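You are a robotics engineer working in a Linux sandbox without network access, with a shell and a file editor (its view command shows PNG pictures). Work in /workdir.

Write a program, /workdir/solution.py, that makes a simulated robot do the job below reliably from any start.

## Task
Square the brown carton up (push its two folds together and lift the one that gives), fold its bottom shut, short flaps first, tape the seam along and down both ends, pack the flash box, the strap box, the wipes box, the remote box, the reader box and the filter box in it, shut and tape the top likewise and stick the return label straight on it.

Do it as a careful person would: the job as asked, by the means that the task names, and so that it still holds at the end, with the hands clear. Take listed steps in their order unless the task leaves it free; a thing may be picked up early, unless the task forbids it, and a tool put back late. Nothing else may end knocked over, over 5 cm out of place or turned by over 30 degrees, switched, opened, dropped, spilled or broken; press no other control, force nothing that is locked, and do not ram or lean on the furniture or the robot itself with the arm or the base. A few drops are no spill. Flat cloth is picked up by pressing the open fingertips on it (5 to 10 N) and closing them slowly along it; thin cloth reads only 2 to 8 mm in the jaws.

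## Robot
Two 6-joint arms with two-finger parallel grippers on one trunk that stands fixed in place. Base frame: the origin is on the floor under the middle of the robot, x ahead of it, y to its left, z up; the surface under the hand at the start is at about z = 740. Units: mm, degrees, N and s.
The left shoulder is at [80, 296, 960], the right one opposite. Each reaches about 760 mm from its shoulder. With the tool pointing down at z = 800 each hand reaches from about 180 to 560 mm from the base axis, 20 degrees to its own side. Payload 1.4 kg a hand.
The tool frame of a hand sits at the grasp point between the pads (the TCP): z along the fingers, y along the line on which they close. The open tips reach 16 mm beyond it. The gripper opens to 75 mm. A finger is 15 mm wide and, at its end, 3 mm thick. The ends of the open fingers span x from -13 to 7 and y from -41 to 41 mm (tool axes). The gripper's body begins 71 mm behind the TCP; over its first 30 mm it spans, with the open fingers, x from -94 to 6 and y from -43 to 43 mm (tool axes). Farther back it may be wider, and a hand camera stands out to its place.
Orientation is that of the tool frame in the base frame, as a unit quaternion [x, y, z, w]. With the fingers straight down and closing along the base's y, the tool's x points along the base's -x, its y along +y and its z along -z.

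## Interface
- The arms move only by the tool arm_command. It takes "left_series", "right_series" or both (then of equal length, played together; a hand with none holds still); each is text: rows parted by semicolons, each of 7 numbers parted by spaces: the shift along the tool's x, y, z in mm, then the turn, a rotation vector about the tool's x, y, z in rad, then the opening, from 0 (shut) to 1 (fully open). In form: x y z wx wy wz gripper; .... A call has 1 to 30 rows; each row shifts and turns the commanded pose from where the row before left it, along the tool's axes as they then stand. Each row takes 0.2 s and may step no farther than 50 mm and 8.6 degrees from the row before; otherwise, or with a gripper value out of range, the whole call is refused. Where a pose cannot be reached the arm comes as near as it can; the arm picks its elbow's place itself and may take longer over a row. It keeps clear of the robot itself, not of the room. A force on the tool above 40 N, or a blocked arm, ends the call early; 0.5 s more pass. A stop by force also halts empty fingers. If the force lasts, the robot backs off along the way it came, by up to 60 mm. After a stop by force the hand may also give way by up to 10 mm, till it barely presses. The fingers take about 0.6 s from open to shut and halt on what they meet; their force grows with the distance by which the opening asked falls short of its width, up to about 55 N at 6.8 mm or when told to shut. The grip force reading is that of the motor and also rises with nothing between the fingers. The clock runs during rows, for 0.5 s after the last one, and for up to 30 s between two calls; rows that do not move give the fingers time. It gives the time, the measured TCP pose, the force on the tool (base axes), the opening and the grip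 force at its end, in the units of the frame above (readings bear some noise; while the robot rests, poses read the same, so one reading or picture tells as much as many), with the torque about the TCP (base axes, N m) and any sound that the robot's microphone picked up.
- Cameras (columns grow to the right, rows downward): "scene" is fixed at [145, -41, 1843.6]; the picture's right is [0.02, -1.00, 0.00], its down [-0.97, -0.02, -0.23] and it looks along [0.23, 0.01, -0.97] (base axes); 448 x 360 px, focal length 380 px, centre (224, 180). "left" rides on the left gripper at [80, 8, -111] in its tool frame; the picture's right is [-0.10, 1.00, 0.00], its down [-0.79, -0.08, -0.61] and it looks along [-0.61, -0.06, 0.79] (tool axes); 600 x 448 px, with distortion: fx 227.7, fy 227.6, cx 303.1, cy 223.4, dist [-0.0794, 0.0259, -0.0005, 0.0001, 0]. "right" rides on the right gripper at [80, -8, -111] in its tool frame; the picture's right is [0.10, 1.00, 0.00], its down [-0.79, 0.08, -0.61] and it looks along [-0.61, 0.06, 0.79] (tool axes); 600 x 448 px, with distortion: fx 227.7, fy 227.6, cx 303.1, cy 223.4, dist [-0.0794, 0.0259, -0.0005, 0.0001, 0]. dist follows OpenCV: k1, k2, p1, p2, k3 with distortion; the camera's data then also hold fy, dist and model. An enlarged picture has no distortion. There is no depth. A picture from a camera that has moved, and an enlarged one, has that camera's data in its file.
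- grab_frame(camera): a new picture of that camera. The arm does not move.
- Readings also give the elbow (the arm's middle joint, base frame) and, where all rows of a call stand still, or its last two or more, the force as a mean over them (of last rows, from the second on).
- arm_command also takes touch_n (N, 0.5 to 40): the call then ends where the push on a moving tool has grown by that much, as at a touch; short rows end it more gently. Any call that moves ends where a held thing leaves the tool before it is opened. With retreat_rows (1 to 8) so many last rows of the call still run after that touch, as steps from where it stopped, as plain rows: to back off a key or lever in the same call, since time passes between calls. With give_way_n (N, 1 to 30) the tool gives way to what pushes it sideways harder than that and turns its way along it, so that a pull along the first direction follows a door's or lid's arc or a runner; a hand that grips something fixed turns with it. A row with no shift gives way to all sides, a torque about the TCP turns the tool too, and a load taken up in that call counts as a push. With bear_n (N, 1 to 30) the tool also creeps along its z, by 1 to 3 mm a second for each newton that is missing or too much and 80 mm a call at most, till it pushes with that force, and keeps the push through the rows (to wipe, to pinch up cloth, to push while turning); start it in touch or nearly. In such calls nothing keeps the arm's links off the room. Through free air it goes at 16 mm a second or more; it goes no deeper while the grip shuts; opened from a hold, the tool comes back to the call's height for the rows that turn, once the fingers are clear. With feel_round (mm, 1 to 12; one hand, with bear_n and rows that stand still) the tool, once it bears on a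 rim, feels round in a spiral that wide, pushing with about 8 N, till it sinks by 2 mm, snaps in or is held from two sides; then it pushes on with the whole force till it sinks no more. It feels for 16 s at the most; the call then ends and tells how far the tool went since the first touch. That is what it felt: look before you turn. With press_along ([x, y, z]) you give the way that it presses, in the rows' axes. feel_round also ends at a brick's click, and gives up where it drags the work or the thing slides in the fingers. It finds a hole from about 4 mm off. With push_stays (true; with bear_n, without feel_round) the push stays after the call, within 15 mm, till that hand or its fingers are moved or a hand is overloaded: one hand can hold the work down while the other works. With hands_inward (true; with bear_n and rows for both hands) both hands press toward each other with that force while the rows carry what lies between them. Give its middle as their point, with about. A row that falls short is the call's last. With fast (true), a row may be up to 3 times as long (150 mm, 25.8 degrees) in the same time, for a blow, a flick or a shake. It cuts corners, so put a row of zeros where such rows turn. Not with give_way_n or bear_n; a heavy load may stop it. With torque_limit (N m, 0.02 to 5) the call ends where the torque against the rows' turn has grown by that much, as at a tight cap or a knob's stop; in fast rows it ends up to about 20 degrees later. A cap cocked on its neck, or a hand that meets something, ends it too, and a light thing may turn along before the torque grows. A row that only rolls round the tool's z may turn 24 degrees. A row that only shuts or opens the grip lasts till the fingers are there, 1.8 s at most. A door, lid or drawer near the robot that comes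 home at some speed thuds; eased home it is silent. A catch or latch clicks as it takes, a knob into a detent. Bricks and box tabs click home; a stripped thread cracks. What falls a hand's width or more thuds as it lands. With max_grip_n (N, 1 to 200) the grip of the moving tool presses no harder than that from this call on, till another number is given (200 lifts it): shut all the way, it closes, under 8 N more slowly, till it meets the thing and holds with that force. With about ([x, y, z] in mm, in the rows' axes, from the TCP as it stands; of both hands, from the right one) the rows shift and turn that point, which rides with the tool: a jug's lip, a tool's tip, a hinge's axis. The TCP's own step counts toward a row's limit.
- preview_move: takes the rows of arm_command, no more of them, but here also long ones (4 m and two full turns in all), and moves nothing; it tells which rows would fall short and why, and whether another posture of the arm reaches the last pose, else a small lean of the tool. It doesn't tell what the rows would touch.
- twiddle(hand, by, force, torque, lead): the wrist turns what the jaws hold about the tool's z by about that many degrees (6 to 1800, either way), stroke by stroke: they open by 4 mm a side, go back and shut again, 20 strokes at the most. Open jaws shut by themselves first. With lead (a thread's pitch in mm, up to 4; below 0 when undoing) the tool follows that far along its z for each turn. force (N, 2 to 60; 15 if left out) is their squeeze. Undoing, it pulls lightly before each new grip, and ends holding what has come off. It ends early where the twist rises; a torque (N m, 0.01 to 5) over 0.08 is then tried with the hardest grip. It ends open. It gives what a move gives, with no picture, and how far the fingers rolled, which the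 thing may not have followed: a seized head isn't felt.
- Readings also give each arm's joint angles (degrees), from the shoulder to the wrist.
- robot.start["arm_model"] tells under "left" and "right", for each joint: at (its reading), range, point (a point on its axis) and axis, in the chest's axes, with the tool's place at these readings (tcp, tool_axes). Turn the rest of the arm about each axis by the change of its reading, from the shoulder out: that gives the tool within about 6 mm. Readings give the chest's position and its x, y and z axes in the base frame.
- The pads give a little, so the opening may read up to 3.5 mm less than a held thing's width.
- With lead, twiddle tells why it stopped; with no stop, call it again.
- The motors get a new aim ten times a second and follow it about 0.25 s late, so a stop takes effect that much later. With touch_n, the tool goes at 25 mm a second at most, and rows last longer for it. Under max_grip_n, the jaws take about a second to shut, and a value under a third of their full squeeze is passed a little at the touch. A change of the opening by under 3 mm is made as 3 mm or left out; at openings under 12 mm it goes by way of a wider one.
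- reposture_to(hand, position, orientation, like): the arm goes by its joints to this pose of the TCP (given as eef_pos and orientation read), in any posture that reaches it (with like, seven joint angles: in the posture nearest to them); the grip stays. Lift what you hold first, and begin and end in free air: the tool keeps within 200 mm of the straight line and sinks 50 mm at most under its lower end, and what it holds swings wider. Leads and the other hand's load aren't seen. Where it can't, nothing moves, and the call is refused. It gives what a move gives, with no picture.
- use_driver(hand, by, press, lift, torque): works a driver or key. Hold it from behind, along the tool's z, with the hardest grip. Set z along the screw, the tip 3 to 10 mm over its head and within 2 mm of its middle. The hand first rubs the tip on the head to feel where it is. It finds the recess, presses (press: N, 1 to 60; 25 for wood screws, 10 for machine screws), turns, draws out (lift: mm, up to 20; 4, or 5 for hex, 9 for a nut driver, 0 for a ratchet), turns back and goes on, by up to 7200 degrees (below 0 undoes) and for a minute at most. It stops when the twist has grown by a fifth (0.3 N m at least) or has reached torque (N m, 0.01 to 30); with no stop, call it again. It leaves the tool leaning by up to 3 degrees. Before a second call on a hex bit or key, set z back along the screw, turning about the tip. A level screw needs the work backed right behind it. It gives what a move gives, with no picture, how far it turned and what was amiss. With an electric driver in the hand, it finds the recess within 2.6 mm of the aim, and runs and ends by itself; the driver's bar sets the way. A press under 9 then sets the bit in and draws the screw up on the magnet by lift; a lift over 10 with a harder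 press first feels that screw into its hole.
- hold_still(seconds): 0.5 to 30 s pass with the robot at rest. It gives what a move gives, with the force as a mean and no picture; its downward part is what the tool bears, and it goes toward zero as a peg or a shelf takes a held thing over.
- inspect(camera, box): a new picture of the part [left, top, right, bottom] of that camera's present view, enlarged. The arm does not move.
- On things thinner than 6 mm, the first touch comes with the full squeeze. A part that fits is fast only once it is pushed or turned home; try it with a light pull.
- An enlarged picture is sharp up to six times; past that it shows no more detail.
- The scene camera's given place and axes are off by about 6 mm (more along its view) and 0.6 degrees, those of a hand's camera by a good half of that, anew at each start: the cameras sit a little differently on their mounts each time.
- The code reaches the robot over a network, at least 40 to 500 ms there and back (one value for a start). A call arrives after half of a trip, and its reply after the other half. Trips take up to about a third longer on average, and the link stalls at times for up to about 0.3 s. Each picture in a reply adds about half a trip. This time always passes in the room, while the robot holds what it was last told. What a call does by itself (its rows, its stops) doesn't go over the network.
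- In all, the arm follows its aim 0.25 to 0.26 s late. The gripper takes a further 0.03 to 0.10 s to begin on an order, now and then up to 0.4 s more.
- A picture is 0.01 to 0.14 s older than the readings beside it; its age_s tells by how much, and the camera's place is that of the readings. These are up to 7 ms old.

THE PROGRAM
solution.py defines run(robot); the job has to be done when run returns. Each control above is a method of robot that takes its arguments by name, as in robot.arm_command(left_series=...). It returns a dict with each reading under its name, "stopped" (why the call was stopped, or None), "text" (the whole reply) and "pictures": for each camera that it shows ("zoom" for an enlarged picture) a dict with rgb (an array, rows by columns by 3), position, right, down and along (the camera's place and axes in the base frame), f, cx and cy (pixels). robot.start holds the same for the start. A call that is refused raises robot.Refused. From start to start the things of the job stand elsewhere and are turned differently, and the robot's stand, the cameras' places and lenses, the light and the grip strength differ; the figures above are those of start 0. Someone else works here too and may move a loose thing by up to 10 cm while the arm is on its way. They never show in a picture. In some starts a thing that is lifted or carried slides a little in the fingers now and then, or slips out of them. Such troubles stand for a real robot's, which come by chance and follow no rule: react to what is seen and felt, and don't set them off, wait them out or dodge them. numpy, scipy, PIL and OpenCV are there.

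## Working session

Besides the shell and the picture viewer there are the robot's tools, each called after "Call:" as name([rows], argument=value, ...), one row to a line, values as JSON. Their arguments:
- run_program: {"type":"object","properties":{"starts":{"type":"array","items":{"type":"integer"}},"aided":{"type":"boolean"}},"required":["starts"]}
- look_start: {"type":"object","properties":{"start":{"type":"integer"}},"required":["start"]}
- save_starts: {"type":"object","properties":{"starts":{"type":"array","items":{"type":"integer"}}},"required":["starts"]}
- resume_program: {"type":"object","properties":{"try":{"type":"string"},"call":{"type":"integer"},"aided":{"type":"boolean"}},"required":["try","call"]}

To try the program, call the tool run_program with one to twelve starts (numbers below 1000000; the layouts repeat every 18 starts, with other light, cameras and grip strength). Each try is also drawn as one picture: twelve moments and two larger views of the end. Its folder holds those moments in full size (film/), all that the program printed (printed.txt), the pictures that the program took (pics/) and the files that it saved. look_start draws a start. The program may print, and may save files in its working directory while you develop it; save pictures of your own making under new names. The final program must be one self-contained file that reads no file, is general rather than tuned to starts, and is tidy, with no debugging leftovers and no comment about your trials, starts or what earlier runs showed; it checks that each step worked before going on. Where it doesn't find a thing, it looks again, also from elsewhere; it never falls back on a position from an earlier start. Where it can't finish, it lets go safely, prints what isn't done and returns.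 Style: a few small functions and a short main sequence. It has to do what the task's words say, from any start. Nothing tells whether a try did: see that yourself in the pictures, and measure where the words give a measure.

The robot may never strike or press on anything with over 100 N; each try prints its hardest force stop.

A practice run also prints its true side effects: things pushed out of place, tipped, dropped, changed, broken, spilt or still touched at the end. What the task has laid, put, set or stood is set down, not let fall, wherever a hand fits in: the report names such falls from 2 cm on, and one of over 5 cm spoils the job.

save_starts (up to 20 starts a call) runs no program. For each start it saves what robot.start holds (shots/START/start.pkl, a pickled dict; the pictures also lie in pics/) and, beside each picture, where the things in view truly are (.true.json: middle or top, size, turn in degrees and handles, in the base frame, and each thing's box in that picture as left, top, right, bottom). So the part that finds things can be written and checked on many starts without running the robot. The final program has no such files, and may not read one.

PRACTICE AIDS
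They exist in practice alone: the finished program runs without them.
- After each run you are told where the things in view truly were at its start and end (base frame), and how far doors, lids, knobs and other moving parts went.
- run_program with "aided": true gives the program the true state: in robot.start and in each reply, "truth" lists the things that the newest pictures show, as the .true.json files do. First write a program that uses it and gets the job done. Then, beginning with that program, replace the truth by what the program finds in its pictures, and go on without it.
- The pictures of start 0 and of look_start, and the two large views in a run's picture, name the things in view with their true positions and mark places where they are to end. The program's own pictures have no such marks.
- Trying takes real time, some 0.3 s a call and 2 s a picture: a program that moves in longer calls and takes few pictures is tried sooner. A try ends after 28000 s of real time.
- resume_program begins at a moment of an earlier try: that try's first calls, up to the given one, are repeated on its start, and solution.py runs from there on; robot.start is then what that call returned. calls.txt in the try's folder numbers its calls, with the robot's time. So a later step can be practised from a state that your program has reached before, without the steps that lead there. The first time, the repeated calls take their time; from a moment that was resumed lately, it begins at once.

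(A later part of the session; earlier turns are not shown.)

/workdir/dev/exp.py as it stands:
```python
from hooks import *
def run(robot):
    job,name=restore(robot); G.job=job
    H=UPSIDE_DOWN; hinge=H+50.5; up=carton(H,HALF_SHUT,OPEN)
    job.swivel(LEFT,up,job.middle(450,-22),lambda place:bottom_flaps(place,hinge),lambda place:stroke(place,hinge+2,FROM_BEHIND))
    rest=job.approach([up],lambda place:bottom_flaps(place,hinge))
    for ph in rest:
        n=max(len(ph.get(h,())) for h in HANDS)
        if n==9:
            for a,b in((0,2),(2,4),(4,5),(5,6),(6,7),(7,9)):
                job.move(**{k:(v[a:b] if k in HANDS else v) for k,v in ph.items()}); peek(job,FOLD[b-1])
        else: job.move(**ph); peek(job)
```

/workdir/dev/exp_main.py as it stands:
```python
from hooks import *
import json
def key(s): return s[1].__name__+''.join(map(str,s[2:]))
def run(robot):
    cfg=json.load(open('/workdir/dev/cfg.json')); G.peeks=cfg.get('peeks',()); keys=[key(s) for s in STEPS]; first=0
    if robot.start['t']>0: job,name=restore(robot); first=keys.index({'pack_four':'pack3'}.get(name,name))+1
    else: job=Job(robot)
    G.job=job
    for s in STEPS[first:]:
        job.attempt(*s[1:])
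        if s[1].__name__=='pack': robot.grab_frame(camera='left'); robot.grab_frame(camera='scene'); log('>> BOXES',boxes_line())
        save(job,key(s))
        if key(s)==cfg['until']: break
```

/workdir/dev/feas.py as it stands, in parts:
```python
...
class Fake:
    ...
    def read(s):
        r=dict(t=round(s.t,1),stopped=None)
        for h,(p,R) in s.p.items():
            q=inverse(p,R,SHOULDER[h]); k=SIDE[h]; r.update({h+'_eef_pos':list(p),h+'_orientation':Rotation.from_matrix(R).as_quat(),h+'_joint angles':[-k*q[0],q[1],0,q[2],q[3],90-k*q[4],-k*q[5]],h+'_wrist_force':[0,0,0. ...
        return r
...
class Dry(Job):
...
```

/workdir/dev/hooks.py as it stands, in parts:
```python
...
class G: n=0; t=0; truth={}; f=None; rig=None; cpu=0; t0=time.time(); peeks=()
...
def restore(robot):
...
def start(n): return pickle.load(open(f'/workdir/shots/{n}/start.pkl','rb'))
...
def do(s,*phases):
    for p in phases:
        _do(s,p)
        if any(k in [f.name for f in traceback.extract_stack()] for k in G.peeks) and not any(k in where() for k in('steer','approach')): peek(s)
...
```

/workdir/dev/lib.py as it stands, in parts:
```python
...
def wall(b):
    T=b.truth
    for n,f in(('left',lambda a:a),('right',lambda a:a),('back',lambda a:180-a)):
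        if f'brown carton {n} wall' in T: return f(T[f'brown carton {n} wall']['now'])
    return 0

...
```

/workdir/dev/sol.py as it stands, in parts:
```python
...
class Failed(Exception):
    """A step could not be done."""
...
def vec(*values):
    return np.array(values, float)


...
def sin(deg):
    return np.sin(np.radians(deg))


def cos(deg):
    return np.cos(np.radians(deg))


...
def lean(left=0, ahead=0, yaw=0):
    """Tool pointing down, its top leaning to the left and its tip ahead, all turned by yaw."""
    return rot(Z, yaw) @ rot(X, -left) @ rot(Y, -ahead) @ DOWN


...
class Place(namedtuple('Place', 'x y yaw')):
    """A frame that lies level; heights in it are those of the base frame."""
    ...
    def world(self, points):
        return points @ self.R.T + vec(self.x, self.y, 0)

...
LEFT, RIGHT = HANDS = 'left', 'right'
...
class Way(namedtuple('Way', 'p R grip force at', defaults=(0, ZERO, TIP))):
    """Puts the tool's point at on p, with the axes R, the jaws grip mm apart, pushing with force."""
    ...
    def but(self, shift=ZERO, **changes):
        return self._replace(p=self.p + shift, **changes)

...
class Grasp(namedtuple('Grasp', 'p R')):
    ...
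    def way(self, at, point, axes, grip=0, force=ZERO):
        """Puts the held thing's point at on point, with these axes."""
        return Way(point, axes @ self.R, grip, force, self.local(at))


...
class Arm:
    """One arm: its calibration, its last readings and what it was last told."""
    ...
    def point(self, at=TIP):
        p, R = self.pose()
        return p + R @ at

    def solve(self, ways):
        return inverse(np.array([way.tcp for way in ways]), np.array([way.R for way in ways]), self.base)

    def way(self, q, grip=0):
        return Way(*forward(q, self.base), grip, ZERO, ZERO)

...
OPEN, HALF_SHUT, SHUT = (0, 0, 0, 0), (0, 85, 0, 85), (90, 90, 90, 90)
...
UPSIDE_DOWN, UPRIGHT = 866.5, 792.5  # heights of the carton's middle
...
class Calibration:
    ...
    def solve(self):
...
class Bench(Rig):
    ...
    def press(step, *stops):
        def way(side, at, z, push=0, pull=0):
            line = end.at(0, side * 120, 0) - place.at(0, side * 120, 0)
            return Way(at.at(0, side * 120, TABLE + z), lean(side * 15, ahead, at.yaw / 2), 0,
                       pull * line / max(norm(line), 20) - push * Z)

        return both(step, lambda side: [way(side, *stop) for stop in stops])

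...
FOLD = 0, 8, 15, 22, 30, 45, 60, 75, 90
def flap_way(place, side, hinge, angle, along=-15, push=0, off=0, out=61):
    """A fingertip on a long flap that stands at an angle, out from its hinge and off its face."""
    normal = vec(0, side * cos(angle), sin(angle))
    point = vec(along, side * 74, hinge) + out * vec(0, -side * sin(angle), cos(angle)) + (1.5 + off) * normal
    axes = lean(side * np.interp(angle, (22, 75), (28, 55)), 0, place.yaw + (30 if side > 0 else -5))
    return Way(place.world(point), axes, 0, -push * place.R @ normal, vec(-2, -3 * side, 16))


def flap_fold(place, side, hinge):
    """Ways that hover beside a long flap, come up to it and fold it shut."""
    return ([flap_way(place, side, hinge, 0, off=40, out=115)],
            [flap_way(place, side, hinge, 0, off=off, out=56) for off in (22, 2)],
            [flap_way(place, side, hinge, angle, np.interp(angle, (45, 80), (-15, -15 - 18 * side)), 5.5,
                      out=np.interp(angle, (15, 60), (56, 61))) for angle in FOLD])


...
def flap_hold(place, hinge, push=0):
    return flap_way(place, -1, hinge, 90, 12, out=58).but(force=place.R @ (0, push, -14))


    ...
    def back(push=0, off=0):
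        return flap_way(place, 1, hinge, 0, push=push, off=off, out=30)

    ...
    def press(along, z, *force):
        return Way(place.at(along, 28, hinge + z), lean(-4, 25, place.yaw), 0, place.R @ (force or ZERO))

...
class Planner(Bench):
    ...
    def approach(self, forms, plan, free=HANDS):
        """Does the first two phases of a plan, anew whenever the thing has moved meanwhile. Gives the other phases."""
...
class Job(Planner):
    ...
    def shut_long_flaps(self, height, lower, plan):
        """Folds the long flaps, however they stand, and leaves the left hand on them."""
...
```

```bash
cd /workdir; V="travel|swivel|@" W=200 tools/ll 9 "." 62 | sed 's/ t=[0-9.]*//; s/ w0.0//'
```

```text
RESTORED /workdir/runs/111_start9/s_shut_bottom.pk miss 0.2
#269 approach l p[475.4 102.5 1033.5] e[2.7 0.1 1.5] F[-2.7 -0.4 -0.8] 
#269 approach r p[424.3 -124.7 1030.5] e[0.8 -1.3 -1.5] F[0.9 -0.8 0.9] 
#270 approach l p[466.1 69 943] e[1.5 3.8 -4] F[-3.4 1.3 -0.6] 
#270 approach r p[428.5 -87.1 973.7] e[-3.1 -0.9 0.7] F[1 0.6 0.2] 
#275 l p[464.5 63 944.2] e[0.3 -0.3 -2.8] F[0.9 6 -0.2] 
#275 r p[434.5 -76.6 975.5] e[0.8 0.1 2.8] F[-2.1 -5.8 0.6] 
>> 8 bbf=5 fbf=13 lbf=86 lw=88 rbf=86 in[473 -14 913] -10.0
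#277 l p[464.8 63.8 944.1] e[0.6 0.5 -2.9] F[1.4 5.7 -0.3] 
#277 r p[435.3 -70.7 970.7] e[-1.2 -7.3 0.5] F[-2.2 -7 2.9] 
>> 22 bbf=5 btf=3 fbf=19 lbf=86 lw=88 rbf=86 in[473 -13 911] -10.0
#279 l p[465.1 65.2 944.1] e[0.9 1.9 -2.9] F[-0.3 5.4 -0.9] 
#279 r p[437.7 -61.3 967] e[-0.5 -5.4 -0.7] F[-1 -5.5 3.4] 
>> 30 bbf=5 btf=3 fbf=30 lbf=87 lw=89 rbf=86 in[474 -12 911] -10.0
#281 l p[465.6 66.2 944.8] e[1.5 3 -2.2] F[1.8 4 0.8] 
#281 r p[441.4 -47.1 956.2] e[0.4 -4.3 -3.8] F[1.2 -4.9 4.3] 
>> 45 bbf=5 btf=3 fbf=50 lbf=88 lw=89 rbf=86 in[474 -11 911] -10.0
#283 l p[465.2 66.9 944] e[1 3.6 -3] F[1.4 4.2 0.2] 
#283 r p[442.8 -39 941.4] e[-8.1 -5.5 -7.4] F[-1.5 -3.8 5.2] 
>> 60 bbf=5 fbf=68 lbf=89 lw=89 rbf=88 in[474 -11 911] -10.0
#285 l p[467.7 69.7 944.4] e[3.6 6.5 -2.6] F[1.8 1.1 0.5] 
#285 r p[456.8 -29.1 920.9] e[-6.1 -2.1 2.4] F[-2.3 -0.7 4.7] 
>> 90 fbf=90 lbf=90 lw=90 rbf=90 in[480 -11 911] -10.0
#287 l p[467.8 73.7 944.7] e[1.5 0.7 -2.3] F[-0.2 1.1 -0.1] 
#287 r p[458.7 -31 917.5] e[-12.4 0.9 -1] F[-3.6 -1.7 15.1] 
>> fbf=90 lbf=90 lw=90 rbf=90 in[480 -10 911] -10.0
#289 l p[465.2 69.5 972.5] e[0.6 4.2 -0.5] F[-1.1 0.7 -0.2] 
>> bbf=3 fbf=90 lbf=90 lw=90 rbf=90 in[480 -10 911] -10.0
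#291 l p[462.8 58.7 972.7] e[0.3 3 0.1] F[1.6 4.5 0.2] 
#291 r p[458.4 -26.2 919.2] e[-12.7 5.7 0.7] F[-2.6 -4.7 13.2] 
>> 8 bbf=11 fbf=90 lbf=90 lw=90 rbf=90 in[479 -11 911] -10.0
#293 l p[460.9 50.4 971.6] e[1.2 8 1.4] F[0.4 6.6 3] 
#293 r p[458.9 -26.5 918.4] e[-12.2 5.4 -0.1] F[-2.5 -4.6 14] 
>> 22 bbf=16 fbf=90 lbf=90 lw=90 rbf=90 in[479 -15 911] -10.0
#295 l p[460.5 43.8 966.9] e[2.5 8.9 -0.8] F[2.5 6 4.6] 
#295 r p[459.6 -27.3 918.9] e[-11.4 4.6 0.4] F[-2.6 -4 14.7] 
>> 30 bbf=24 fbf=90 lbf=90 lw=90 rbf=90 in[479 -17 911] -10.0
#297 l p[456.8 28.6 955.7] e[1.6 6.8 -4.3] F[2.3 4.8 4.9] 
#297 r p[459.1 -27.4 917.7] e[-11.9 4.5 -0.8] F[-2 -4.2 15.8] 
>> 45 bbf=46 fbf=90 lbf=90 lw=90 rbf=90 in[479 -17 911] -10.0
#299 l p[454 20.2 943.9] e[8.8 7.6 -4.9] F[2.4 3.6 5.7] 
#299 r p[458.9 -27.5 918] e[-12.1 4.3 -0.5] F[-3.3 -3.2 14.8] 
>> 60 bbf=64 fbf=90 lbf=90 lw=90 rbf=90 in[479 -17 911] -10.0
#301 l p[449.3 14.3 922.8] e[16.1 8.3 4.3] F[0.9 1.5 4.4] 
#301 r p[460.7 -30.5 917.8] e[-10.3 1.4 -0.7] F[-2.3 0.3 15] 
>> 90 bbf=90 fbf=90 lbf=90 lw=90 rbf=90 in[479 -17 911] -10.0
#303 l p[426.4 -14.6 919.6] e[5.7 4.2 0.6] F[-0.3 1.5 12.5] 
>> bbf=90 fbf=90 lbf=92 lw=90 rbf=92 in[479 -17 911] -10.0
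#305 r p[450.2 -76 1005.1] e[-1.8 0.8 -3.4] F[-1.1 0.3 -1] 
>> bbf=90 fbf=90 lbf=92 lw=90 rbf=93 in[479 -17 911] -10.0
```

```bash
cd /workdir; cat dev/feas.py; cat src/6_bench.py
```

```text
"""plans the whole job on ideal arms for the known layouts"""
import sys; from hooks import *
T="""210,-80|425,270,0|400,5,0|336,-388,10|474,-510,0|635,-70,0; 180,24|397,374,-4|300,104,33|283,-233,5|478,-452,-3|634,55,-9; 220,-32|405,314,1|422,66,-22|317,-346,17|491,-486,-9|655,25,-14; 310,138|548,436,185|500,205,0|436,-188,10|574,-310,0|740,135,0; 305,-10|495,295,3|455,44,17|422,-310,5|555,-468,-9|765,20,-20; 175,-24|390,325,0|319,81,20|308,-333,15|447,-473,-14|615,2,-9; 262,-65|497,240,-4|424,-20,-9|400,-368,0|552,-544,-4|758,-2,-6; 258,96|447,425,13|409,137,1|373,-230,13|538,-394,0|753,105,1; 255,38|490,368,-3|405,108,-7|365,-275,12|484,-455,0|712,44,3; 352,-15|572,312,2|542,69,-15|488,-321,6|607,-470,6|840,12,-19; 250,130|465,470,0|409,175,19|423,-196,24|575,-355,-26|742,140,-9; 312,129|525,467,0|514,215,22|424,-158,7|620,-322,2|795,176,-10; 256,-4|480,325,0|397,62,19|415,-324,14|562,-472,-21|746,49,-12; 210,40|410,382,0|394,127,-3|334,-270,8|518,-456,34|688,30,0; 315,-14|530,324,0|535,66,-3|413,-319,10|620,-481,7|770,-38,10; 165,34|383,372,-2|391,107,-9|300,-280,10|363,-448,9|655,55,13; 275,-24|470,315,4|500,48,-2|403,-330,4|540,-486,18|710,-29,7; 208,74|421,418,4|371,156,-4|338,-237,11|423,-415,23|657,94,7"""
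LAY=[[Place(*(list(map(float,p.split(',')))+[0])[:3]) for p in l.split('|')] for l in T.split(';')]
for l in LAY: l[2]=l[2].moved(0,-75)
OFF=[(105,44),(105,-46),(-100,44),(-108,-46),(-5,-46),(0,44)]
class Fake:
    Refused=ValueError
    def __init__(s,st): s.start=st; s.p={h:Arm(h,st).reading for h in HANDS}; s.g={h:75 for h in HANDS}; s.t=0
    def read(s):
        r=dict(t=round(s.t,1),stopped=None)
        for h,(p,R) in s.p.items():
            q=inverse(p,R,SHOULDER[h]); k=SIDE[h]; r.update({h+'_eef_pos':list(p),h+'_orientation':Rotation.from_matrix(R).as_quat(),h+'_joint angles':[-k*q[0],q[1],0,q[2],q[3],90-k*q[4],-k*q[5]],h+'_wrist_force':[0,0,0.],h+'_gripper_width':max(s.g[h],s.hold if h==s.hand else 0),h+'_grip_force':0})
        return r
    hold=0; hand=None
    def arm_command(s,**k):
        for h in s.p:
            for row in k.get(h+'_series','').split(';'):
                if not row: continue
                v=vec(*row.split()); p,R=s.p[h]; s.p[h]=(p+R@v[:3],R@Rotation.from_rotvec(v[3:6]).as_matrix()); s.g[h]=75*v[6]
                assert norm(v[:3])<=50 and np.degrees(norm(v[3:6]))<=8.6,('LONG ROW',h,v)
        s.t+=.8+.2*(max(k.get(h+'_series','').count(';') for h in HANDS)+1); return s.read()
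    def hold_still(s,seconds): s.t+=seconds; return s.read()
class Dry(Job):
    def calibrate(s):
        for a in s.arms.values(): a.unsure=False
    def survey(s):
        for t,p in zip((TOP,TRAY,FLAT,GUN,FEEDER,LEAFLET),s.layout): s.note(t,p)
    def stays(s,name,near): return name!='label feeder' or s.right.aim.grip>0
    def check_grasp(s,*a): pass
    def in_carton(s,forms): return s.places[forms[0].name]==s.places['carton']
    def expect(s,wanted,*o,why): s.note(wanted,s.places[wanted.name])
    def find(s,*forms,**k):
        t=forms[0]; p=s.places[t.name]; f=s.robot.robot
        if 'box' in t.name: p=s.layout[1].moved(*OFF[[b.name for b in BOXES].index(t.name)]).facing(0); f.hold,f.hand=box_size(t)[1],LEFT
        if 'gun' in t.name: f.hold,f.hand=21,RIGHT
        return s.note(t,p)
    def swivel(s,hand,*a): s.robot.robot.hold,s.robot.robot.hand=2.6,hand; return super().swivel(hand,*a)
    def steer(s,*a): pass
    def call(s,name,**k):
        r=super().call(name,**k); s.heard+='rip'*20+'snap'; return r
    def move(s,step=15,turn=7,left=(),right=(),**o):
        p=dict(left=left,right=right); Q={h:a.solve(p[h] or [a.aim]) for h,a in s.arms.items()}
        def bad(k,v,lim,what):
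            if v<s.worst.get(k,(lim,))[0]: s.worst[k]=(round(v),what+('*' if step==48 else ''))
        for h,a in s.arms.items():
            if p[h]:
                q=Q[h]; sl=slack(q); bad(h[0]+'j',sl.min(),4,'j%d'%sl.min(0).argmin())
                cl={n:s.clearance(h,q,p[h][0].grip,[m for m in [*s.blocks,*HANDS] if m!=n]).min() for n in s.blocks if n not in('carton','home','work') and not(n.endswith(' box') and 'pack' in name) and not(n=='tape gun' and ('gun' in name or 'tape' in name)) and not(n in('table','tray') and a.held) and not(n=='label feeder' and name=='take_label')}
                n=min(cl,key=cl.get); bad(h[0]+'c',cl[n],-3,n)
        n=max(map(len,Q.values())); g=ball_gaps(*(x for h in HANDS for x in balls(np.resize(Q[h],(n,6)),SHOULDER[h],0))); g2=ball_gaps(*(x for h in HANDS[::-1] for x in balls(np.resize(Q[h],(n,6)),SHOULDER[h],0)))
        bad('x',min(g[:,:7].min(),g2[:,:7].min()),10,'links'); bad('y',g.min(),-8,'hands')
        super().move(step,turn,left,right,**o)
if __name__=='__main__':
  os.makedirs('/tmp/dry',exist_ok=True); os.chdir('/tmp/dry')
  for n in map(int,sys.argv[1:]):
    f=Fake(start(0)); j=Dry(Spy(f)); j.layout=LAY[n]; out=[]; t0=time.process_time()
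    for _,step,*a in STEPS:
        j.worst={}; name=step.__name__+''.join(map(str,a))
        try: step(j,*a)
        except Failed as e: out.append(f'{name} FAILED {e}'); break
        if name=='lay_outx': out.append('(%.1f %s)'%((lambda c,n:(c,vec(*n).round()))(*j.suit(FLAT,j.opening,j.places['carton'])))+('moved' if j.places['carton']!=LAY[n][2] else ''))
        if name==os.environ.get('UNTIL'): break
        p=j.places['tape gun' if name=='turn_gun' else 'carton']
        if j.worst or name in('tape_bottom','turn_gun','shift','square'): out.append(name+' %.0f,%.0f,%.0f'%p+''.join(f' !{h}:{a},{b}' for h,(a,b) in j.worst.items()))
    print(n,'t%.0f cpu%.0f'%(f.t,time.process_time()-t0),'; '.join(out),flush=True)


# ---------------------------------------------------------------- looking and planning

ROOM = corners((-500, -1500, TABLE), (1500, 1500, TABLE))


class Bench(Rig):
    """The robot at the table, with the places where it has last seen the things."""

    def __init__(self, robot):
        super().__init__(robot)
        self.places, self.forms = {}, {}

    def note(self, thing, place):
        self.places[thing.name], self.forms[thing.name] = place, thing
        self.blocks[thing.name] = [Block(place, *solid) for solid in thing.solids]
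        return place

    def forget(self, name):
        self.blocks.pop(name, None)

    def postures(self, hand, count=30000):
        """Random postures that hold the tool, pointing downward, over the table."""
        q = RANDOM.uniform((-75, -25, 35, -72, -72, -108), (75, 75, 155, 80, 72, 108), (count, 6))
        p, R = forward(q, self.arms[hand].base)
        q = q[(p[:, 0] > 240) & (p[:, 2] > 820) & (p[:, 2] < 1080) & (R[:, 2, 2] < -.1)]
        return q[self.clearance(hand, q, 75) > 22]

    def outlook(self, hand, point, offset):
        """A posture in which a hand's camera sees a point from about this offset, clear of the fingers."""
        q, lens = self.postures(hand), self.arms[hand].mounted
        p, R = forward(q, self.arms[hand].base)
        eye = p + R @ lens.position
        sight = np.einsum('nij,ni->nj', R, point - eye) / norm(point - eye)[:, None]
        cost = norm(eye - point - offset) + 600 * np.maximum(norm(sight - (-.15, 0, .99)) - .2, 0)
        return self.arms[hand].way(q[cost.argmin()], 75)

    def hand_view(self, hand, points, side):
        self.travel(hand, self.outlook(hand, points.mean(0), vec(*side) / norm(side) * (130 + norm(np.ptp(points, axis=0)) / 2)))
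        return self.view(points, hand)

    def looks(self, points, near, free):
        """Ever more views of some points: as the arms stand, with the free ones drawn back, and from their cameras."""
        yield [self.view(points, camera) for camera in ('scene', *near)]
        for hand in free:
            self.rest(hand, 2)
        scene = self.view(points)
        yield [scene]
        for side in (-.2, 0, 1), (-.5, .5, 1), (-.5, -.5, 1):
            for hand in sorted(free, key=lambda hand: norm(SHOULDER[hand] - points.mean(0)))[:1]:
                yield [scene, self.hand_view(hand, points, side)]

    def sweep(self, free):
        """Views of the whole table."""
        yield [self.view(ROOM)]
        for hand in free:
            for y in 520, 330, 120:
                middle = vec(self.places['table'].x + 200, SIDE[hand] * y, TABLE)
                yield [self.hand_view(hand, around(middle[None], 220), (-.3, 0, 1))]
            self.rest(hand, 2)

    def guesses(self, thing, view, near=ORIGIN, reach=np.inf):
        """Places on the table, clear of other things, where a view shows a patch of a thing's colour."""
        kinds, point, least = thing.clue
        others = [block for other in (GUN, FEEDER, LEAFLET) if other.name != thing.name
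                  for block in self.blocks.get(other.name, ())]
        spots = [spot for spot in view.blobs(kinds, point[2], least)
                 if self.inset(spot) > 0 and norm(spot[:2] - near[:2]) < reach
                 and all(block.distance(spot) > 0 for block in others)]
        return [Place(*spot[:2], yaw).moved(-point[0], -point[1]) for spot in spots[:6]
                for yaw in range(-90, thing.period - 90, 15)]

    def inset(self, points):
        """How far points lie inside the table's edge."""
        return -self.blocks['table'][0].distance(points * (1, 1, 0) + 370 * Z)

    def spot(self, forms, views, starts, least=.5):
        """The form and place of a thing that agree best with these views, if one shows this share of it well."""
        found = [(form, search(views, form.shape, starts)) for form in forms if starts]
        found.sort(key=lambda hit: -sum(view.score(placed(hit[0].shape, *hit[1])) for view in views))
        for form, place in found[:1]:
            shape = placed(form.shape, *place)
            sights = [(view.seen(shape), view.match(shape) - form.match) for view in views]
            if any(seen > least and fits > 0 for seen, fits in sights) and all(
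                    seen < .3 or fits > -.3 for seen, fits in sights):
                return form, place
        return None

    def find(self, *forms, near=(), free=HANDS):
        """Looks for a thing, in any of these forms, round its last place and then everywhere.

        near: hands whose cameras help from where they are; free: those that may be moved for a better look.
        """
        name = forms[0].name
        last, found = self.places.get(name), None
        if last:
            points = np.vstack([points_of(placed(form.shape, *last)) for form in forms])
            found = self.spot(forms, [self.view(around(points, 30), camera) for camera in ('scene', *near)], [last], .3)
            if not found or found[1].apart(last) > 30:
                found = self.seek(forms, self.looks(around(points, 130), near, free), last, 220)
        found = found or self.seek(forms, self.sweep(free), ORIGIN, np.inf)
        if not found:
            raise Failed(f'the {name} is not to be seen')
        return self.note(found[0], found[1].facing((last or ORIGIN).yaw, found[0].period))

    def seek(self, forms, looks, near, reach):
        for views in looks:
            guesses = [guess for view in views for guess in self.guesses(forms[0], view, near, reach)]
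            found = self.spot(forms, views, [near] * (near != ORIGIN) + guesses)
            if found:
                return found
        return None

    def stays(self, name, near):
        """Tells whether a thing is still where it was last seen, as far as pictures from here show."""
        form, place = self.forms[name], self.places[name]
        shape = placed(form.shape, *place)
        views = [self.view(around(points_of(shape), 30), camera) for camera in ('scene', *near)]
        views = [view for view in views if view.seen(shape) > .25]
        return not views or (max(view.match(shape) for view in views) > form.match - .2
                             and search(views, form.shape, [place]).apart(place) < 20)

    def survey(self):
        """Finds the table and what lies on it in the scene camera's picture. Gives the things that it shows well."""
        view = self.view(ROOM)
        table = self.note(TOP, search([view], TOP.shape, [(x, y, 0) for x in (200, 300) for y in (0, 150)]))
        wood = view.lens.lift(np.argwhere(view.kinds.T == WOOD), TABLE)
        wood = table.local(wood[(self.inset(wood) > 0) & (wood[:, 0] < table.x + 250)])
        self.blocks['table'][0] = Block(table, (0, np.percentile(wood[:, 1], .3), 0), (820, 620, TABLE))
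        starts = [table.moved(x, y, yaw) for x in (410, 450, 490) for y in range(-100, 101, 50) for yaw in (-20, 0, 20)]
        leaflet = search([view], LEAFLET.shape, starts)
        self.note(LEAFLET, leaflet if 380 < table.local(leaflet.at(0, 0, 0))[0] < 540 else table.moved(390))
        shown = []
        for thing in TRAY, FLAT, GUN, FEEDER:
            found = self.spot([thing], [view], self.guesses(thing, view))
            if found:
                shown.append(thing)
                self.note(thing, found[1].facing(0, thing.period))
        return view, shown

    def finger_postures(self, hand, backdrop, count):
        """Postures, unlike each other, in which the scene camera shows both fingertips against a light ground."""
        light = cv2.blur(np.isin(backdrop.kinds, (WOOD, CARD, WHITE)).astype(np.float32), (15, 15)) > .9
        q, lens = self.postures(hand, 60000), backdrop.lens
        p, R = forward(q, self.arms[hand].base)
        tips = p[:, None] + vec((0, 40, 12), (0, -40, 12)) @ R.transpose(0, 2, 1)
        column, row = np.clip(lens.project(tips), 0, lens.size - 1).astype(int).T
        sight = abs(np.einsum('nij,ni->nj', R, p - lens.position)) / norm(p - lens.position)[:, None]
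        ahead = p + (R @ (-.3, 0, .95)) * (p[:, 2:] - TABLE) / np.maximum(-R[:, 2:] @ (-.3, 0, .95), .1)
        good = (light[row, column].all(0) & (np.minimum(row, column).min(0) > 10) & (sight[:, 1] < .6)
                & (sight[:, 2] < .8) & (p[:, 2] < 1000) & (REGION.distance(ahead) < -60) & (SIDE[hand] * p[:, 1] > -130))
        middles, radii = balls(q[good], self.arms[hand].base, 75)
        q = np.array([k for k, ends, m in zip(q[good], tips[good], middles)
                      if not hidden(lens.position, ends, m[:15], radii[:15] + 15).any()])
        if len(q) < count:
            raise Failed('the scene camera does not show the work place')
        chosen, weights = [q[0]], vec(2, 2, 1.5, 1, 1, .7)
        while len(chosen) < count:
            chosen.append(q[np.min([norm((q - k) * weights) for k in chosen], 0).argmax()])
        return chosen

    def finger_shots(self, hand, backdrop):
        arm, shots, chosen = self.arms[hand], [], self.finger_postures(hand, backdrop, 11)
        while chosen:
            q = chosen.pop(int(np.argmin([norm(k - arm.q) for k in chosen])))
            self.travel(hand, arm.way(q, 75))
            for camera, points in ('scene', arm.point() + corners((-60,) * 3, (60,) * 3)), (hand, ROOM):
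                picture = self.picture(points, camera)
                shots.append(Shot(camera, hand, arm.joints() - arm.offsets, arm.width, picture))
        self.rest(hand, 2)
        self.wood[hand] = np.median([wood_tint(*shot.view[:2]) for shot in shots if shot.camera == hand], 0)
        return [shot._replace(view=View.of(*shot.view, self.wood[shot.camera])) for shot in shots]

    def calibrate(self):
        """Shows the fingers to the scene camera and the table to the hands' cameras, and solves for their errors."""
        for hand in HANDS:
            self.rest(hand, 2)
        backdrop, things = self.survey()
        self.blocks['unknown'] = [Block(self.places['table'], (0, -620, 0), (820, 620, 815))]
        shots = [Shot('scene', None, None, 0, self.view(around(points_of(placed(t.shape, *self.places[t.name])), 40)))
                 for t in things]
        for attempt in range(2):
            shots += [shot for hand in HANDS for shot in self.finger_shots(hand, backdrop)]
            calibration = Calibration(shots, things, [self.places[thing.name] for thing in things])
            if calibration.solve() < 1.6:
                break
        self.scene_error, errors = calibration.split(calibration.errors)
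        for hand, arm in self.arms.items():
            arm.offsets, arm.mount, arm.base = errors[hand]
            arm.aim = Way(*arm.pose(), arm.aim.grip, ZERO, ZERO)
        del self.blocks['unknown']
```

```bash
cd /workdir; tools/ed <<'E'
sub(("""        else:
            plan = holding if form is shut else plan
        self.do(*self.approach([form], lambda place: plan(place, hinge)))
        if self.left.point(self.left.aim.at)[2] > hinge + 15:
            raise Failed('the long flaps do not shut')
""","""        elif form is shut:
            plan = holding
        for phase in self.approach([form], lambda place: plan(place, hinge)):
            self.do(phase)
            bearing = [arm for arm in self.arms.values() if arm.aim.force[2] < -10 and arm.aim.p[2] > hinge]
            if any(abs(arm.point(arm.aim.at)[2] - hinge) > 14 for arm in bearing):
                raise Failed('the long flaps do not shut')
"""))
E
cd dev; python3 - <<'E'
s=open('feas.py').read()
s=s.replace("class Dry(Job):","_cmd=Arm.command\nArm.command=lambda s,way:_cmd(s,way.but(force=ZERO))\nclass Dry(Job):")
open('feas.py','w').write(s)
E
cp exp_main.py exp.py; cd ..; tools/feas 2>&1 | sed 's/turn_gun[^;]*; //; s/square[^;]*; //' | cut -c1-200
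```

```text
0 t913 cpu21 shut_bottom 301,-58,-92 !x:7,links; tape_bottom 423,-40,-16; shift 408,-20,23
1 t916 cpu21 shut_bottom 279,91,-86 !x:6,links; tape_bottom 423,21,-14; shift 402,34,24
2 t929 cpu19 shut_bottom 316,-22,-91 !x:7,links; tape_bottom 424,-14,-15; shift 404,-8,24
3 t928 cpu22 tape_bottom 443,40,-10; shift 447,53,15
4 t927 cpu20 tape_bottom 441,-11,-13; shift 443,-4,16
5 t951 cpu23 shut_bottom 326,-3,-90 !x:9,links; tape_bottom 421,34,-13; shift 404,-2,24
6 t925 cpu21 shut_bottom 335,-1,-90 !x:10,links; tape_bottom 423,-41,-16; shift 409,-21,23
7 t920 cpu19 tape_bottom 422,32,-14; shift 401,47,24
8 t925 cpu18 tape_bottom 424,6,-15; shift 403,23,24
9 t935 cpu23 tape_bottom 471,-29,-10; shift 483,-4,9
10 t901 cpu18 stand_up 308,1,-90 !lj:0,j2; shut_bottom 308,1,-90 !x:6,links; tape_bottom 422,45,-13; shift 400,66,23
11 t930 cpu20 tape_bottom 445,52,-10; shift 449,66,14
12 t931 cpu19 tape_bottom 424,-7,-15; shift 404,0,24
13 t910 cpu19 shut_bottom 302,63,-87 !x:7,links; tape_bottom 424,9,-15; shift 403,27,24
14 t939 cpu20 tape_bottom 449,-7,-11; shift 452,0,15
15 t918 cpu20 shut_bottom 282,90,-86 !x:6,links; tape_bottom 424,5,-15; shift 403,22,24
16 t929 cpu20 tape_bottom 424,-11,-15; shift 417,-4,22
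17 t902 cpu17 shut_bottom 299,58,-88 !x:6,links; tape_bottom 423,29,-14; shift 402,44,24
```

```bash
cd /workdir/dev; cat > /tmp/a.py <<'E'
from hooks import *
import sol
A={h:Arm(h,start(0)) for h in HANDS}
for P in Place(450,0,-22),Place(450,60,-22),Place(490,0,-21):
  for side,h in((1,LEFT),(-1,RIGHT)):
    ws=sum(flap_fold(P,side,917),[]); q=A[h].solve(ws); print(P,h,q[[0,2,6,8,11]].round().astype(int).tolist())
E
PYTHONPATH=.:$PYTHONPATH python3 /tmp/a.py
```

```text
Place(x=450, y=0, yaw=-22) left [[-12, 57, 9, 104, 26, -22], [-17, 40, 55, 73, 25, -27], [-20, 38, 57, 70, 25, -31], [-19, 32, 76, 52, 35, -33], [-17, 27, 103, 18, 48, -40]]
Place(x=450, y=0, yaw=-22) right [[17, 11, 83, 66, -20, 48], [22, 16, 91, 52, -18, 52], [24, 19, 87, 51, -17, 55], [23, 16, 100, 31, -24, 58], [20, 21, 115, -3, -34, 62]]
Place(x=450, y=60, yaw=-22) left [[-4, 56, 11, 107, 27, -14], [-9, 37, 59, 75, 27, -19], [-12, 35, 63, 72, 26, -22], [-11, 30, 79, 57, 37, -24], [-9, 26, 104, 28, 52, -28]]
Place(x=450, y=60, yaw=-22) right [[26, 15, 78, 64, -16, 56], [30, 21, 84, 51, -15, 60], [32, 25, 79, 51, -14, 62], [31, 21, 93, 30, -20, 64], [28, 25, 109, -4, -28, 68]]
Place(x=490, y=0, yaw=-21) left [[-11, 71, -15, 114, 26, -22], [-15, 57, 22, 88, 25, -27], [-18, 53, 31, 82, 25, -30], [-17, 41, 60, 58, 35, -33], [-16, 34, 92, 23, 48, -39]]
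Place(x=490, y=0, yaw=-21) right [[15, 21, 70, 70, -21, 45], [19, 25, 78, 56, -19, 49], [22, 29, 74, 56, -18, 51], [21, 25, 88, 36, -26, 54], [18, 29, 103, 3, -36, 60]]
```

```bash
cd /workdir; tools/ed <<'E'
sub(("""    axes = lean(side * np.interp(angle, (22, 75), (28, 55)), 0, place.yaw + (30 if side > 0 else -5))
""","""    early = np.interp(angle, (22, 75), (1, 0))
    axes = lean(side * (55 - 27 * early), (18 + 10 * side) * early, place.yaw + (30 - 15 * early if side > 0 else -5))
"""))
E
cd dev; PYTHONPATH=.:$PYTHONPATH python3 /tmp/a.py; python3 feas.py 0 9 3 | cut -c1-200
```

```text
Place(x=450, y=0, yaw=-22) left [[-14, 18, 76, 52, 21, -20], [-19, 17, 92, 36, 18, -25], [-23, 17, 93, 35, 16, -28], [-20, 22, 91, 35, 29, -34], [-17, 27, 103, 18, 48, -40]]
Place(x=450, y=0, yaw=-22) right [[20, 5, 90, 59, -12, 52], [25, 10, 98, 45, -10, 56], [27, 14, 94, 45, -9, 58], [25, 13, 104, 28, -19, 60], [20, 21, 115, -3, -34, 62]]
Place(x=450, y=60, yaw=-22) left [[-5, 17, 77, 55, 25, -12], [-11, 14, 95, 39, 23, -17], [-14, 13, 97, 36, 21, -21], [-12, 19, 95, 39, 33, -26], [-9, 26, 104, 28, 52, -28]]
Place(x=450, y=60, yaw=-22) right [[29, 10, 84, 58, -8, 60], [33, 16, 90, 45, -7, 63], [35, 21, 85, 46, -6, 65], [33, 19, 97, 27, -15, 66], [28, 25, 109, -4, -28, 68]]
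Place(x=490, y=0, yaw=-21) left [[-13, 28, 63, 56, 21, -20], [-18, 25, 81, 39, 18, -25], [-21, 24, 82, 38, 16, -27], [-19, 30, 80, 39, 29, -34], [-16, 34, 92, 23, 48, -39]]
Place(x=490, y=0, yaw=-21) right [[17, 15, 79, 61, -14, 49], [22, 19, 86, 48, -12, 53], [24, 23, 82, 48, -11, 55], [22, 21, 93, 32, -21, 57], [18, 29, 103, 3, -36, 60]]
0 t917 cpu16 turn_gun 306,-439,-100; square 417,-63,0; shut_bottom 301,-58,-92 !x:7,links; tape_bottom 441,-30,-22; shift 408,-20,23
9 t931 cpu20 turn_gun 400,-572,66; square 532,-23,9; tape_bottom 494,-2,-21; shift 483,-4,9
3 t930 cpu19 turn_gun 340,-434,61; square 533,88,11; tape_bottom 451,56,-20; shift 447,53,15
```

Call:
resume_program(try="111_start9", call=243, aided=true)

```text
start 9: the program ran to its end; ended at 721 s after 157 calls; force stops 0; side effects: none; picture: runs/114_start9/film.png
truly, at the start (base frame, mm): brown carton middle [542.0, 69.0, 742.0], turned -105.0 degrees; flash box middle [675.0, 360.0, 764.0], turned -88.0 degrees; brown carton inside top [499.0, 81.0, 818.0], turned -105.0 degrees; strap box middle [678.0, 270.0, 760.0], turned -88.0 degrees; wipes box middle [470.0, 352.0, 758.0], turned -88.0 degrees; remote box middle [465.0, 262.0, 757.0], turned -88.0 degrees; reader box middle [568.0, 266.0, 755.0], turned -88.0 degrees; filter box middle [570.0, 356.0, 754.0], turned -88.0 degrees; return label middle [607.0, -470.0, 815.0], turned -84.0 degrees; brown carton back bottom flap middle [418.0, -53.0, 751.0], turned to 0.0 degrees (shut 90.0, open 0.0); brown carton right bottom flap middle [412.0, -87.0, 744.0], turned to -0.0 degrees (shut 90.0, open 0.0); brown carton back wall middle [503.0, -76.0, 751.0], turned to 178.0 degrees (shut 90.0, open 0.0); brown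 carton front bottom flap middle [457.0, 92.0, 742.0], turned to 0.0 degrees (shut 90.0, open 0.0); brown carton left bottom flap middle [469.0, 125.0, 748.0], turned to 0.0 degrees (shut 90.0, open 0.0); brown carton back top flap middle [589.0, -99.0, 751.0], turned to 0.0 degrees (shut 90.0, open 0.0); brown carton left wall middle [551.0, 103.0, 748.0], turned to 2.0 degrees (shut 90.0, open 0.0)
truly, at the end (base frame, mm): brown carton middle [502.0, -295.0, 866.0], turned 13.0 degrees; flash box middle [675.0, 360.0, 764.0], turned -88.0 degrees; brown carton inside top [485.0, -220.0, 911.0], turned 13.0 degrees; strap box middle [678.0, 270.0, 760.0], turned -88.0 degrees; wipes box middle [470.0, 352.0, 758.0], turned -88.0 degrees; remote box middle [465.0, 262.0, 757.0], turned -88.0 degrees; reader box middle [568.0, 266.0, 755.0], turned -88.0 degrees; filter box middle [570.0, 356.0, 754.0], turned -88.0 degrees; return label middle [607.0, -470.0, 815.0], turned -84.0 degrees; red tape gun middle [407.0, -466.0, 769.0], turned 57.0 degrees; brown carton left wall middle [379.0, -244.0, 866.0], turned to 87.4 degrees (shut 90.0, open 0.0); brown carton left bottom flap middle [417.0, -237.0, 914.0], turned to 88.8 degrees (shut 90.0, open 0.0); brown carton left top flap middle [379.0, -244.0, 781.0], turned to 0.0 degrees (shut 90.0, open 0.0); brown carton front bottom flap middle [495.0, -266.0, 940.0], turned to 52.8 degrees (shut 90.0, open 0.0); brown carton front top flap middle [501.0, -291.0, 778.0], turned to 5.8 degrees (shut 90.0, open 0.0); brown carton back bottom flap middle [475.0, -144.0, 955.0], turned to 0.2 degrees (shut 90.0, open 0.0)
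truly, parts that move: brown carton back bottom flap turns from 90 (shut) to 0 (open) degrees: 0 at the start, -2 to 8.4 on the way, 0.2 at the end; brown carton right bottom flap turns from 90 (shut) to 0 (open) degrees: -0 at the start, -0 to 90.8 on the way, 85.6 at the end; brown carton back wall turns from 90 (shut) to 0 (open) degrees: 178 at the start, 91 to 178 on the way, 92.3 at the end; brown carton front bottom flap turns from 90 (shut) to 0 (open) degrees: 0 at the start, 0 to 90.4 on the way, 52.8 at the end; brown carton left bottom flap turns from 90 (shut) to 0 (open) degrees: 0 at the start, 0 to 91.1 on the way, 88.8 at the end; brown carton back top flap turns from 90 (shut) to 0 (open) degrees: 0 at the start, -9.8 to 0.2 on the way, -0.5 at the end; brown carton left wall turns from 90 (shut) to 0 (open) degrees: 2 at the start, 2 to 89 on the way, 87.4 at the end; brown carton right wall turns from 90 (shut) to 0 (open) degrees: 88.5 at the start, 87.4 to 88.7 on the way, 87.7 at the end
```

```bash
cd /workdir; tools/sm 114 | cut -c1-260
```

```text
== 114_start9 last:  |  rej 0
 after : FAIL do:1442 < shut_long_flaps:1685 < seal:1694 < tape_bottom:1786 a hand was stopped
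 after : FAIL do:1442 < shut_long_flaps:1685 < seal:1694 < tape_bottom:1786 a hand was stopped
 after : FAIL do:1442 < shut_long_flaps:1685 < seal:1694 < tape_bottom:1786 a hand was stopped
 after : FAIL approach:1482 < shut_long_flaps:1684 < seal:1694 < tape_bottom:1786 the carton cannot be reached
 after : EXC approach:1482 < shut_long_flaps:1684 < seal:1694 < tape_bottom:1786 < attempt:1814 sol.Failed: the carton cannot be reached
```

```bash
cd /workdir; V="travel|swivel|recover" W=200 tools/ll 9 "." 52 | sed 's/ t=[0-9.]*//; s/ w0.0//; s/tape_bottom.seal.shut_long_flaps//; s/seal.shut_long_flaps//'
```

```text
RESTORED /workdir/runs/111_start9/s_shut_bottom.pk miss 0.2
@244 /find carton [420.4 -27.8 -89.6] in[428 -23 909] -89.0
@263 shut_long_flaps/approach/find carton [474.3 -7.5 -22.5] in[479 -3 911] -22.0
@269 shut_long_flaps/approach/find carton [473.8 -6 -21.5] lbf=86 lw=87 rbf=86 in[479 -3 911] -22.0
#270 /approach l p[505.7 107.8 1029.1] e[3.4 0.8 -2.9] F[0 0.1 0.2] 
#270 /approach r p[418 -109.7 1033.2] e[0.6 -1.8 1.2] F[-1.7 -1.9 -1.1] 
#271 /approach l p[491.5 75.2 943.8] e[3.2 3.6 -3.2] F[2 0 0.7] 
#271 /approach r p[429.9 -73.7 973.9] e[-1.5 -1.1 0.9] F[-1.3 -0.7 0.5] 
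#276  l p[491 74.4 944.3] e[3.5 4.7 -2.7] F[1.3 -0.1 -0.7] 
#276  r p[465.9 -18.5 921.3] e[-5.9 0.7 2.8] F[-0.8 -1.4 6.2] 
#277  l p[492.2 77.9 944.5] e[1 -1.1 -2.5] F[0.5 -0.6 -0.6] 
#277  r p[465.2 -20.2 917.1] e[-13.9 5.1 -1.4] F[-1.9 0.1 13.4] 
#278  l p[490.7 73.5 970.5] e[2.4 1.9 -2.5] F[0.5 -0.5 -0.4] 
#279  l p[470.5 41.8 918.3] e[22.7 23.6 -0.2] F[1.7 8.5 10.2] 
#279  r p[467.6 -28.3 911.5] e[-11.5 -3.1 -7] F[-3.1 -4.4 15] 
#280  l p[436.1 19.6 860.4] e[4.7 23.9 -58.6] F[1.1 -0.4 0.5] 
FAIL do:1442 < shut_long_flaps:1685 < seal:1694 < tape_bottom:1786 a hand was stopped
>> btf=-3 fbf=90 lbf=90 lw=88 rbf=90 in[464 -65 910] -13.0
@290 /find carton [448.1 -74.8 -13.5] in[456 -72 911] -13.0
@291 shut_long_flaps/approach/find carton [447.1 -73.8 -13.5] in[456 -72 911] -13.0
@297 shut_long_flaps/approach/find carton [448.6 -69.8 -15.3] fbf=53 lbf=89 lw=88 rbf=86 in[456 -72 911] -13.0
#298 /approach l p[464.4 44.1 1031.4] e[-0.1 -1.5 -0.6] F[-1.1 0.3 -0.9] 
#298 /approach r p[403.4 -176.9 1031.7] e[-0.3 0.4 -0.3] F[-0.2 0.3 -0.8] 
#299 /approach l p[453.2 11 946.7] e[-1.3 2.1 -0.3] F[0.9 0.4 0.1] 
#299 /approach r p[410.1 -140.4 972.8] e[-3.6 0.3 -0.2] F[-0.4 0.7 -1.5] 
#304  l p[455 6.2 946.3] e[1.1 -0.8 -0.7] F[-0.1 0 0.2] 
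#304  r p[437.8 -82.5 912.2] e[-10.3 0.6 -6.3] F[-2 -0.9 6.1] 
#305  l p[458.7 15.1 945.3] e[2.1 -1.6 -1.7] F[1.4 -1 -1.3] 
#305  r p[437.6 -85.2 908.5] e[-18.3 3.2 -10] F[-3.4 0.5 13.7] 
#306  l p[455.8 9.3 972.8] e[1.3 0.4 -0.2] F[-1.7 1.3 -0.4] 
#307  l p[426.9 -35.2 918.1] e[6.7 13.4 -0.4] F[-1.8 6.8 9] 
#307  r p[437.2 -90.8 907.9] e[-18.8 -2.4 -10.6] F[-5.6 -4.3 16.9] 
#308  l p[388.5 -41.8 843.3] e[-17.8 31 -75.7] F[-0.3 -0.2 -0.1] 
FAIL do:1442 < shut_long_flaps:1685 < seal:1694 < tape_bottom:1786 a hand was stopped
>> fbf=90 lbf=90 lw=89 rbf=90 in[465 -127 910] -3.0
@318 /find carton [451.3 -137.6 -3] fbf=53 ftf=7 lbf=88 lw=88 in[459 -134 911] -2.0
@319 shut_long_flaps/approach/find carton [451.3 -135.6 -2.5] fbf=53 ftf=7 lbf=88 lw=88 in[459 -134 911] -2.0
@325 shut_long_flaps/approach/find carton [451.3 -133.6 -4.3] fbf=53 lbf=88 lw=88 rbf=86 in[459 -134 911] -2.0
#326 /approach l p[445.3 -17.6 1031.7] e[0.4 -0.2 -0.3] F[-0.2 -0.1 -0.3] 
#326 /approach r p[428 -247.8 1030.8] e[0.2 -0.1 -1.2] F[0.9 0 0.6] 
#327 /approach l p[444.2 -54.5 946.9] e[2.2 0.7 -0.1] F[-1.6 -0.1 -0.1] 
#327 /approach r p[429.3 -207.5 971.2] e[-1.3 2.3 -1.8] F[0.3 -0.4 0.4] 
#332  l p[442.6 -59.4 947.6] e[0.6 -2.2 0.6] F[0.8 -2.5 0.8] 
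#332  r p[445.5 -147.5 911.8] e[-7.8 -0.7 -6.7] F[-1.5 -0.2 4.2] 
#333  l p[442.4 -48.5 941.3] e[-0.3 -1.3 -5.7] F[0.1 -1.8 -0.8] 
#333  r p[445.9 -150.7 908.4] e[-16.1 -0.2 -10.1] F[-5.6 0.1 15.1] 
#334  l p[444.6 -55.3 975.4] e[2.6 -0.1 2.4] F[-1.2 1.4 -0.3] 
#335  l p[422.4 -108.6 916.8] e[3.1 9.6 -1.7] F[-2.3 6.8 7.5] 
#335  r p[449.1 -157.8 905.1] e[-12.9 -7.4 -13.4] F[-4.1 -3.1 14.4] 
#336  l p[381.3 -99.3 820.9] e[-29 45.3 -98.1] F[0.1 0.3 -0.3] 
FAIL do:1442 < shut_long_flaps:1685 < seal:1694 < tape_bottom:1786 a hand was stopped
>> btf=-5 fbf=90 lbf=90 lw=89 rbf=90 in[478 -183 910] 6.0
```

```bash
cd /workdir; tools/ed <<'E'
fn('flap_way','''def flap_way(place, side, hinge, angle, along=-15, push=0, off=0, out=56):
    """A fingertip on a long flap that stands at an angle, out from its hinge and off its face.

    The right jaws are open, so that their other finger ends against the wall. The left tool leans ever more, to get
    under the tape gun's way.
    """
    normal = vec(0, side * cos(angle), sin(angle))
    point = vec(along, side * 74, hinge) + out * vec(0, -side * sin(angle), cos(angle)) + (1.5 + off) * normal
    late = np.interp(angle, (30, 75), (0, 1))
    axes, grip = ((lean(22 + 33 * late, 28 - 28 * late, place.yaw + 10 + 20 * late), 0) if side > 0
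                  else (lean(-28, 8, place.yaw), 62))
    return Way(place.world(point), axes, grip, -push * place.R @ normal, vec(-2, -side * (3 + grip / 2), 16))
''')
fn('flap_fold','''def flap_fold(place, side, hinge):
    """Ways that hover beside a long flap, come up to it and fold it shut."""
    return ([flap_way(place, side, hinge, 0, off=40, out=115)], [flap_way(place, side, hinge, 0, off=off) for off in (22, 2)],
            [flap_way(place, side, hinge, angle, np.interp(angle, (45, 80), (-15, -15 - 18 * side)), 6.5,
                      out=np.interp(angle, (15, 60), (58, 58 + 3 * side))) for angle in FOLD])
''')
sub(("FOLD = 0, 8, 15, 22, 30, 45, 60, 75, 90","FOLD = 0, 5, 10, 15, 20, 25, 30, 38, 45, 60, 75, 90"),
 ("flap_hold(place, hinge, 6 * cos(angle))","flap_hold(place, hinge, 6.5 * cos(angle))"),
 ("return flap_way(place, -1, hinge, 90, 12, out=58).but(force=place.R @ (0, push, -14))","return flap_way(place, -1, hinge, 90, 3).but(force=place.R @ (0, push, -14))"),
 ("back(5.5 * cos(angle))","back(6.5 * cos(angle))"),
 ("left=10 * [press(-50, -17, 0, -4, -13)], right=fold + [flap_hold(place, hinge)])","left=(len(fold) + 1) * [press(-50, -17, 0, -4, -13)], right=fold + [flap_hold(place, hinge)])"),
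 ("dict(right=[flap_way(place, -1, hinge, 90, 3, off=3), flap_way(place, -1, hinge, 90, 3, off=90, out=10)]))","dict(right=[flap_way(place, -1, hinge, 90, 3, off=off, out=out) for off, out in ((5, 52), (90, 10))]))"))
E
cd dev; python3 feas.py 0 3 | cut -c1-200
cat > exp.py <<'E'
from hooks import *
def run(robot):
    job,name=restore(robot); G.job=job
    G.peeks=['shut_long_flaps']; job.shut_long_flaps(UPSIDE_DOWN,OPEN,bottom_flaps)
E
```

```text
0 t917 cpu16 turn_gun 306,-439,-100; square 417,-63,0; shut_bottom 301,-58,-92 !x:7,links; tape_bottom 441,-30,-22; shift 408,-20,23
3 t931 cpu19 turn_gun 340,-434,61; square 533,88,11; tape_bottom 451,56,-20; shift 447,53,15
```

Call:
resume_program(try="111_start9", call=243, aided=true)

```text
start 9: the program ran to its end; ended at 520 s after 48 calls; force stops 0; side effects: rt carton front bottom is still touched; rt carton back bottom is still touched; picture: runs/115_start9/film.png
truly, at the start (base frame, mm): brown carton middle [542.0, 69.0, 742.0], turned -105.0 degrees; flash box middle [675.0, 360.0, 764.0], turned -88.0 degrees; brown carton inside top [499.0, 81.0, 818.0], turned -105.0 degrees; strap box middle [678.0, 270.0, 760.0], turned -88.0 degrees; wipes box middle [470.0, 352.0, 758.0], turned -88.0 degrees; remote box middle [465.0, 262.0, 757.0], turned -88.0 degrees; reader box middle [568.0, 266.0, 755.0], turned -88.0 degrees; filter box middle [570.0, 356.0, 754.0], turned -88.0 degrees; return label middle [607.0, -470.0, 815.0], turned -84.0 degrees; brown carton back bottom flap middle [418.0, -53.0, 751.0], turned to 0.0 degrees (shut 90.0, open 0.0); brown carton right bottom flap middle [412.0, -87.0, 744.0], turned to -0.0 degrees (shut 90.0, open 0.0); brown carton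 back wall middle [503.0, -76.0, 751.0], turned to 178.0 degrees (shut 90.0, open 0.0); brown carton front bottom flap middle [457.0, 92.0, 742.0], turned to 0.0 degrees (shut 90.0, open 0.0); brown carton left bottom flap middle [469.0, 125.0, 748.0], turned to 0.0 degrees (shut 90.0, open 0.0); brown carton back top flap middle [589.0, -99.0, 751.0], turned to 0.0 degrees (shut 90.0, open 0.0); brown carton left wall middle [551.0, 103.0, 748.0], turned to 2.0 degrees (shut 90.0, open 0.0)
truly, at the end (base frame, mm): brown carton middle [454.0, -76.0, 866.0], turned -21.0 degrees; flash box middle [675.0, 360.0, 764.0], turned -88.0 degrees; brown carton inside top [481.0, -5.0, 911.0], turned -21.0 degrees; strap box middle [678.0, 270.0, 760.0], turned -88.0 degrees; wipes box middle [470.0, 352.0, 758.0], turned -88.0 degrees; remote box middle [465.0, 262.0, 757.0], turned -88.0 degrees; reader box middle [568.0, 266.0, 755.0], turned -88.0 degrees; filter box middle [570.0, 356.0, 754.0], turned -88.0 degrees; return label middle [607.0, -470.0, 815.0], turned -84.0 degrees; brown carton left bottom flap middle [414.0, 20.0, 913.0], turned to 90.3 degrees (shut 90.0, open 0.0); brown carton back bottom flap middle [498.0, 30.0, 918.0], turned to 89.2 degrees (shut 90.0, open 0.0); brown carton front bottom flap middle [468.0, -41.0, 917.0], turned to 90.3 degrees (shut 90.0, open 0.0); brown carton left wall middle [378.0, 35.0, 866.0], turned to 88.6 degrees (shut 90.0, open 0.0); brown carton back wall middle [512.0, 66.0, 866.0], turned to 91.4 degrees (shut 90.0, open 0.0); brown carton right bottom flap middle [552.0, -31.0, 913.0], turned to 90.3 degrees (shut 90.0, open 0.0); brown carton left top flap middle [378.0, 35.0, 781.0], turned to 0.0 degrees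 (shut 90.0, open 0.0)
truly, parts that move: brown carton back bottom flap turns from 90 (shut) to 0 (open) degrees: 0 at the start, -1.7 to 90.3 on the way, 89.2 at the end; brown carton right bottom flap turns from 90 (shut) to 0 (open) degrees: -0 at the start, -0 to 90.4 on the way, 90.3 at the end; brown carton back wall turns from 90 (shut) to 0 (open) degrees: 178 at the start, 91.4 to 178 on the way, 91.4 at the end; brown carton front bottom flap turns from 90 (shut) to 0 (open) degrees: 0 at the start, 0 to 90.4 on the way, 90.3 at the end; brown carton left bottom flap turns from 90 (shut) to 0 (open) degrees: 0 at the start, 0 to 90.3 on the way, 90.3 at the end; brown carton back top flap turns from 90 (shut) to 0 (open) degrees: 0 at the start, 0 to 0.2 on the way, 0.2 at the end; brown carton left wall turns from 90 (shut) to 0 (open) degrees: 2 at the start, 2 to 88.6 on the way, 88.6 at the end; brown carton right wall turns from 90 (shut) to 0 (open) degrees: 88.5 at the start, 87.4 to 88.5 on the way, 87.4 at the end
```

```bash
cd /workdir; V="travel|swivel|recover" W=200 tools/ll 9 "approach/find" 52 | sed 's/ t=[0-9.]*//; s/ w0.0//; s/shut_long_flaps//' | tail -22
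```

```text
sed: -e expression #1, char 11: unknown command: 'f'
```

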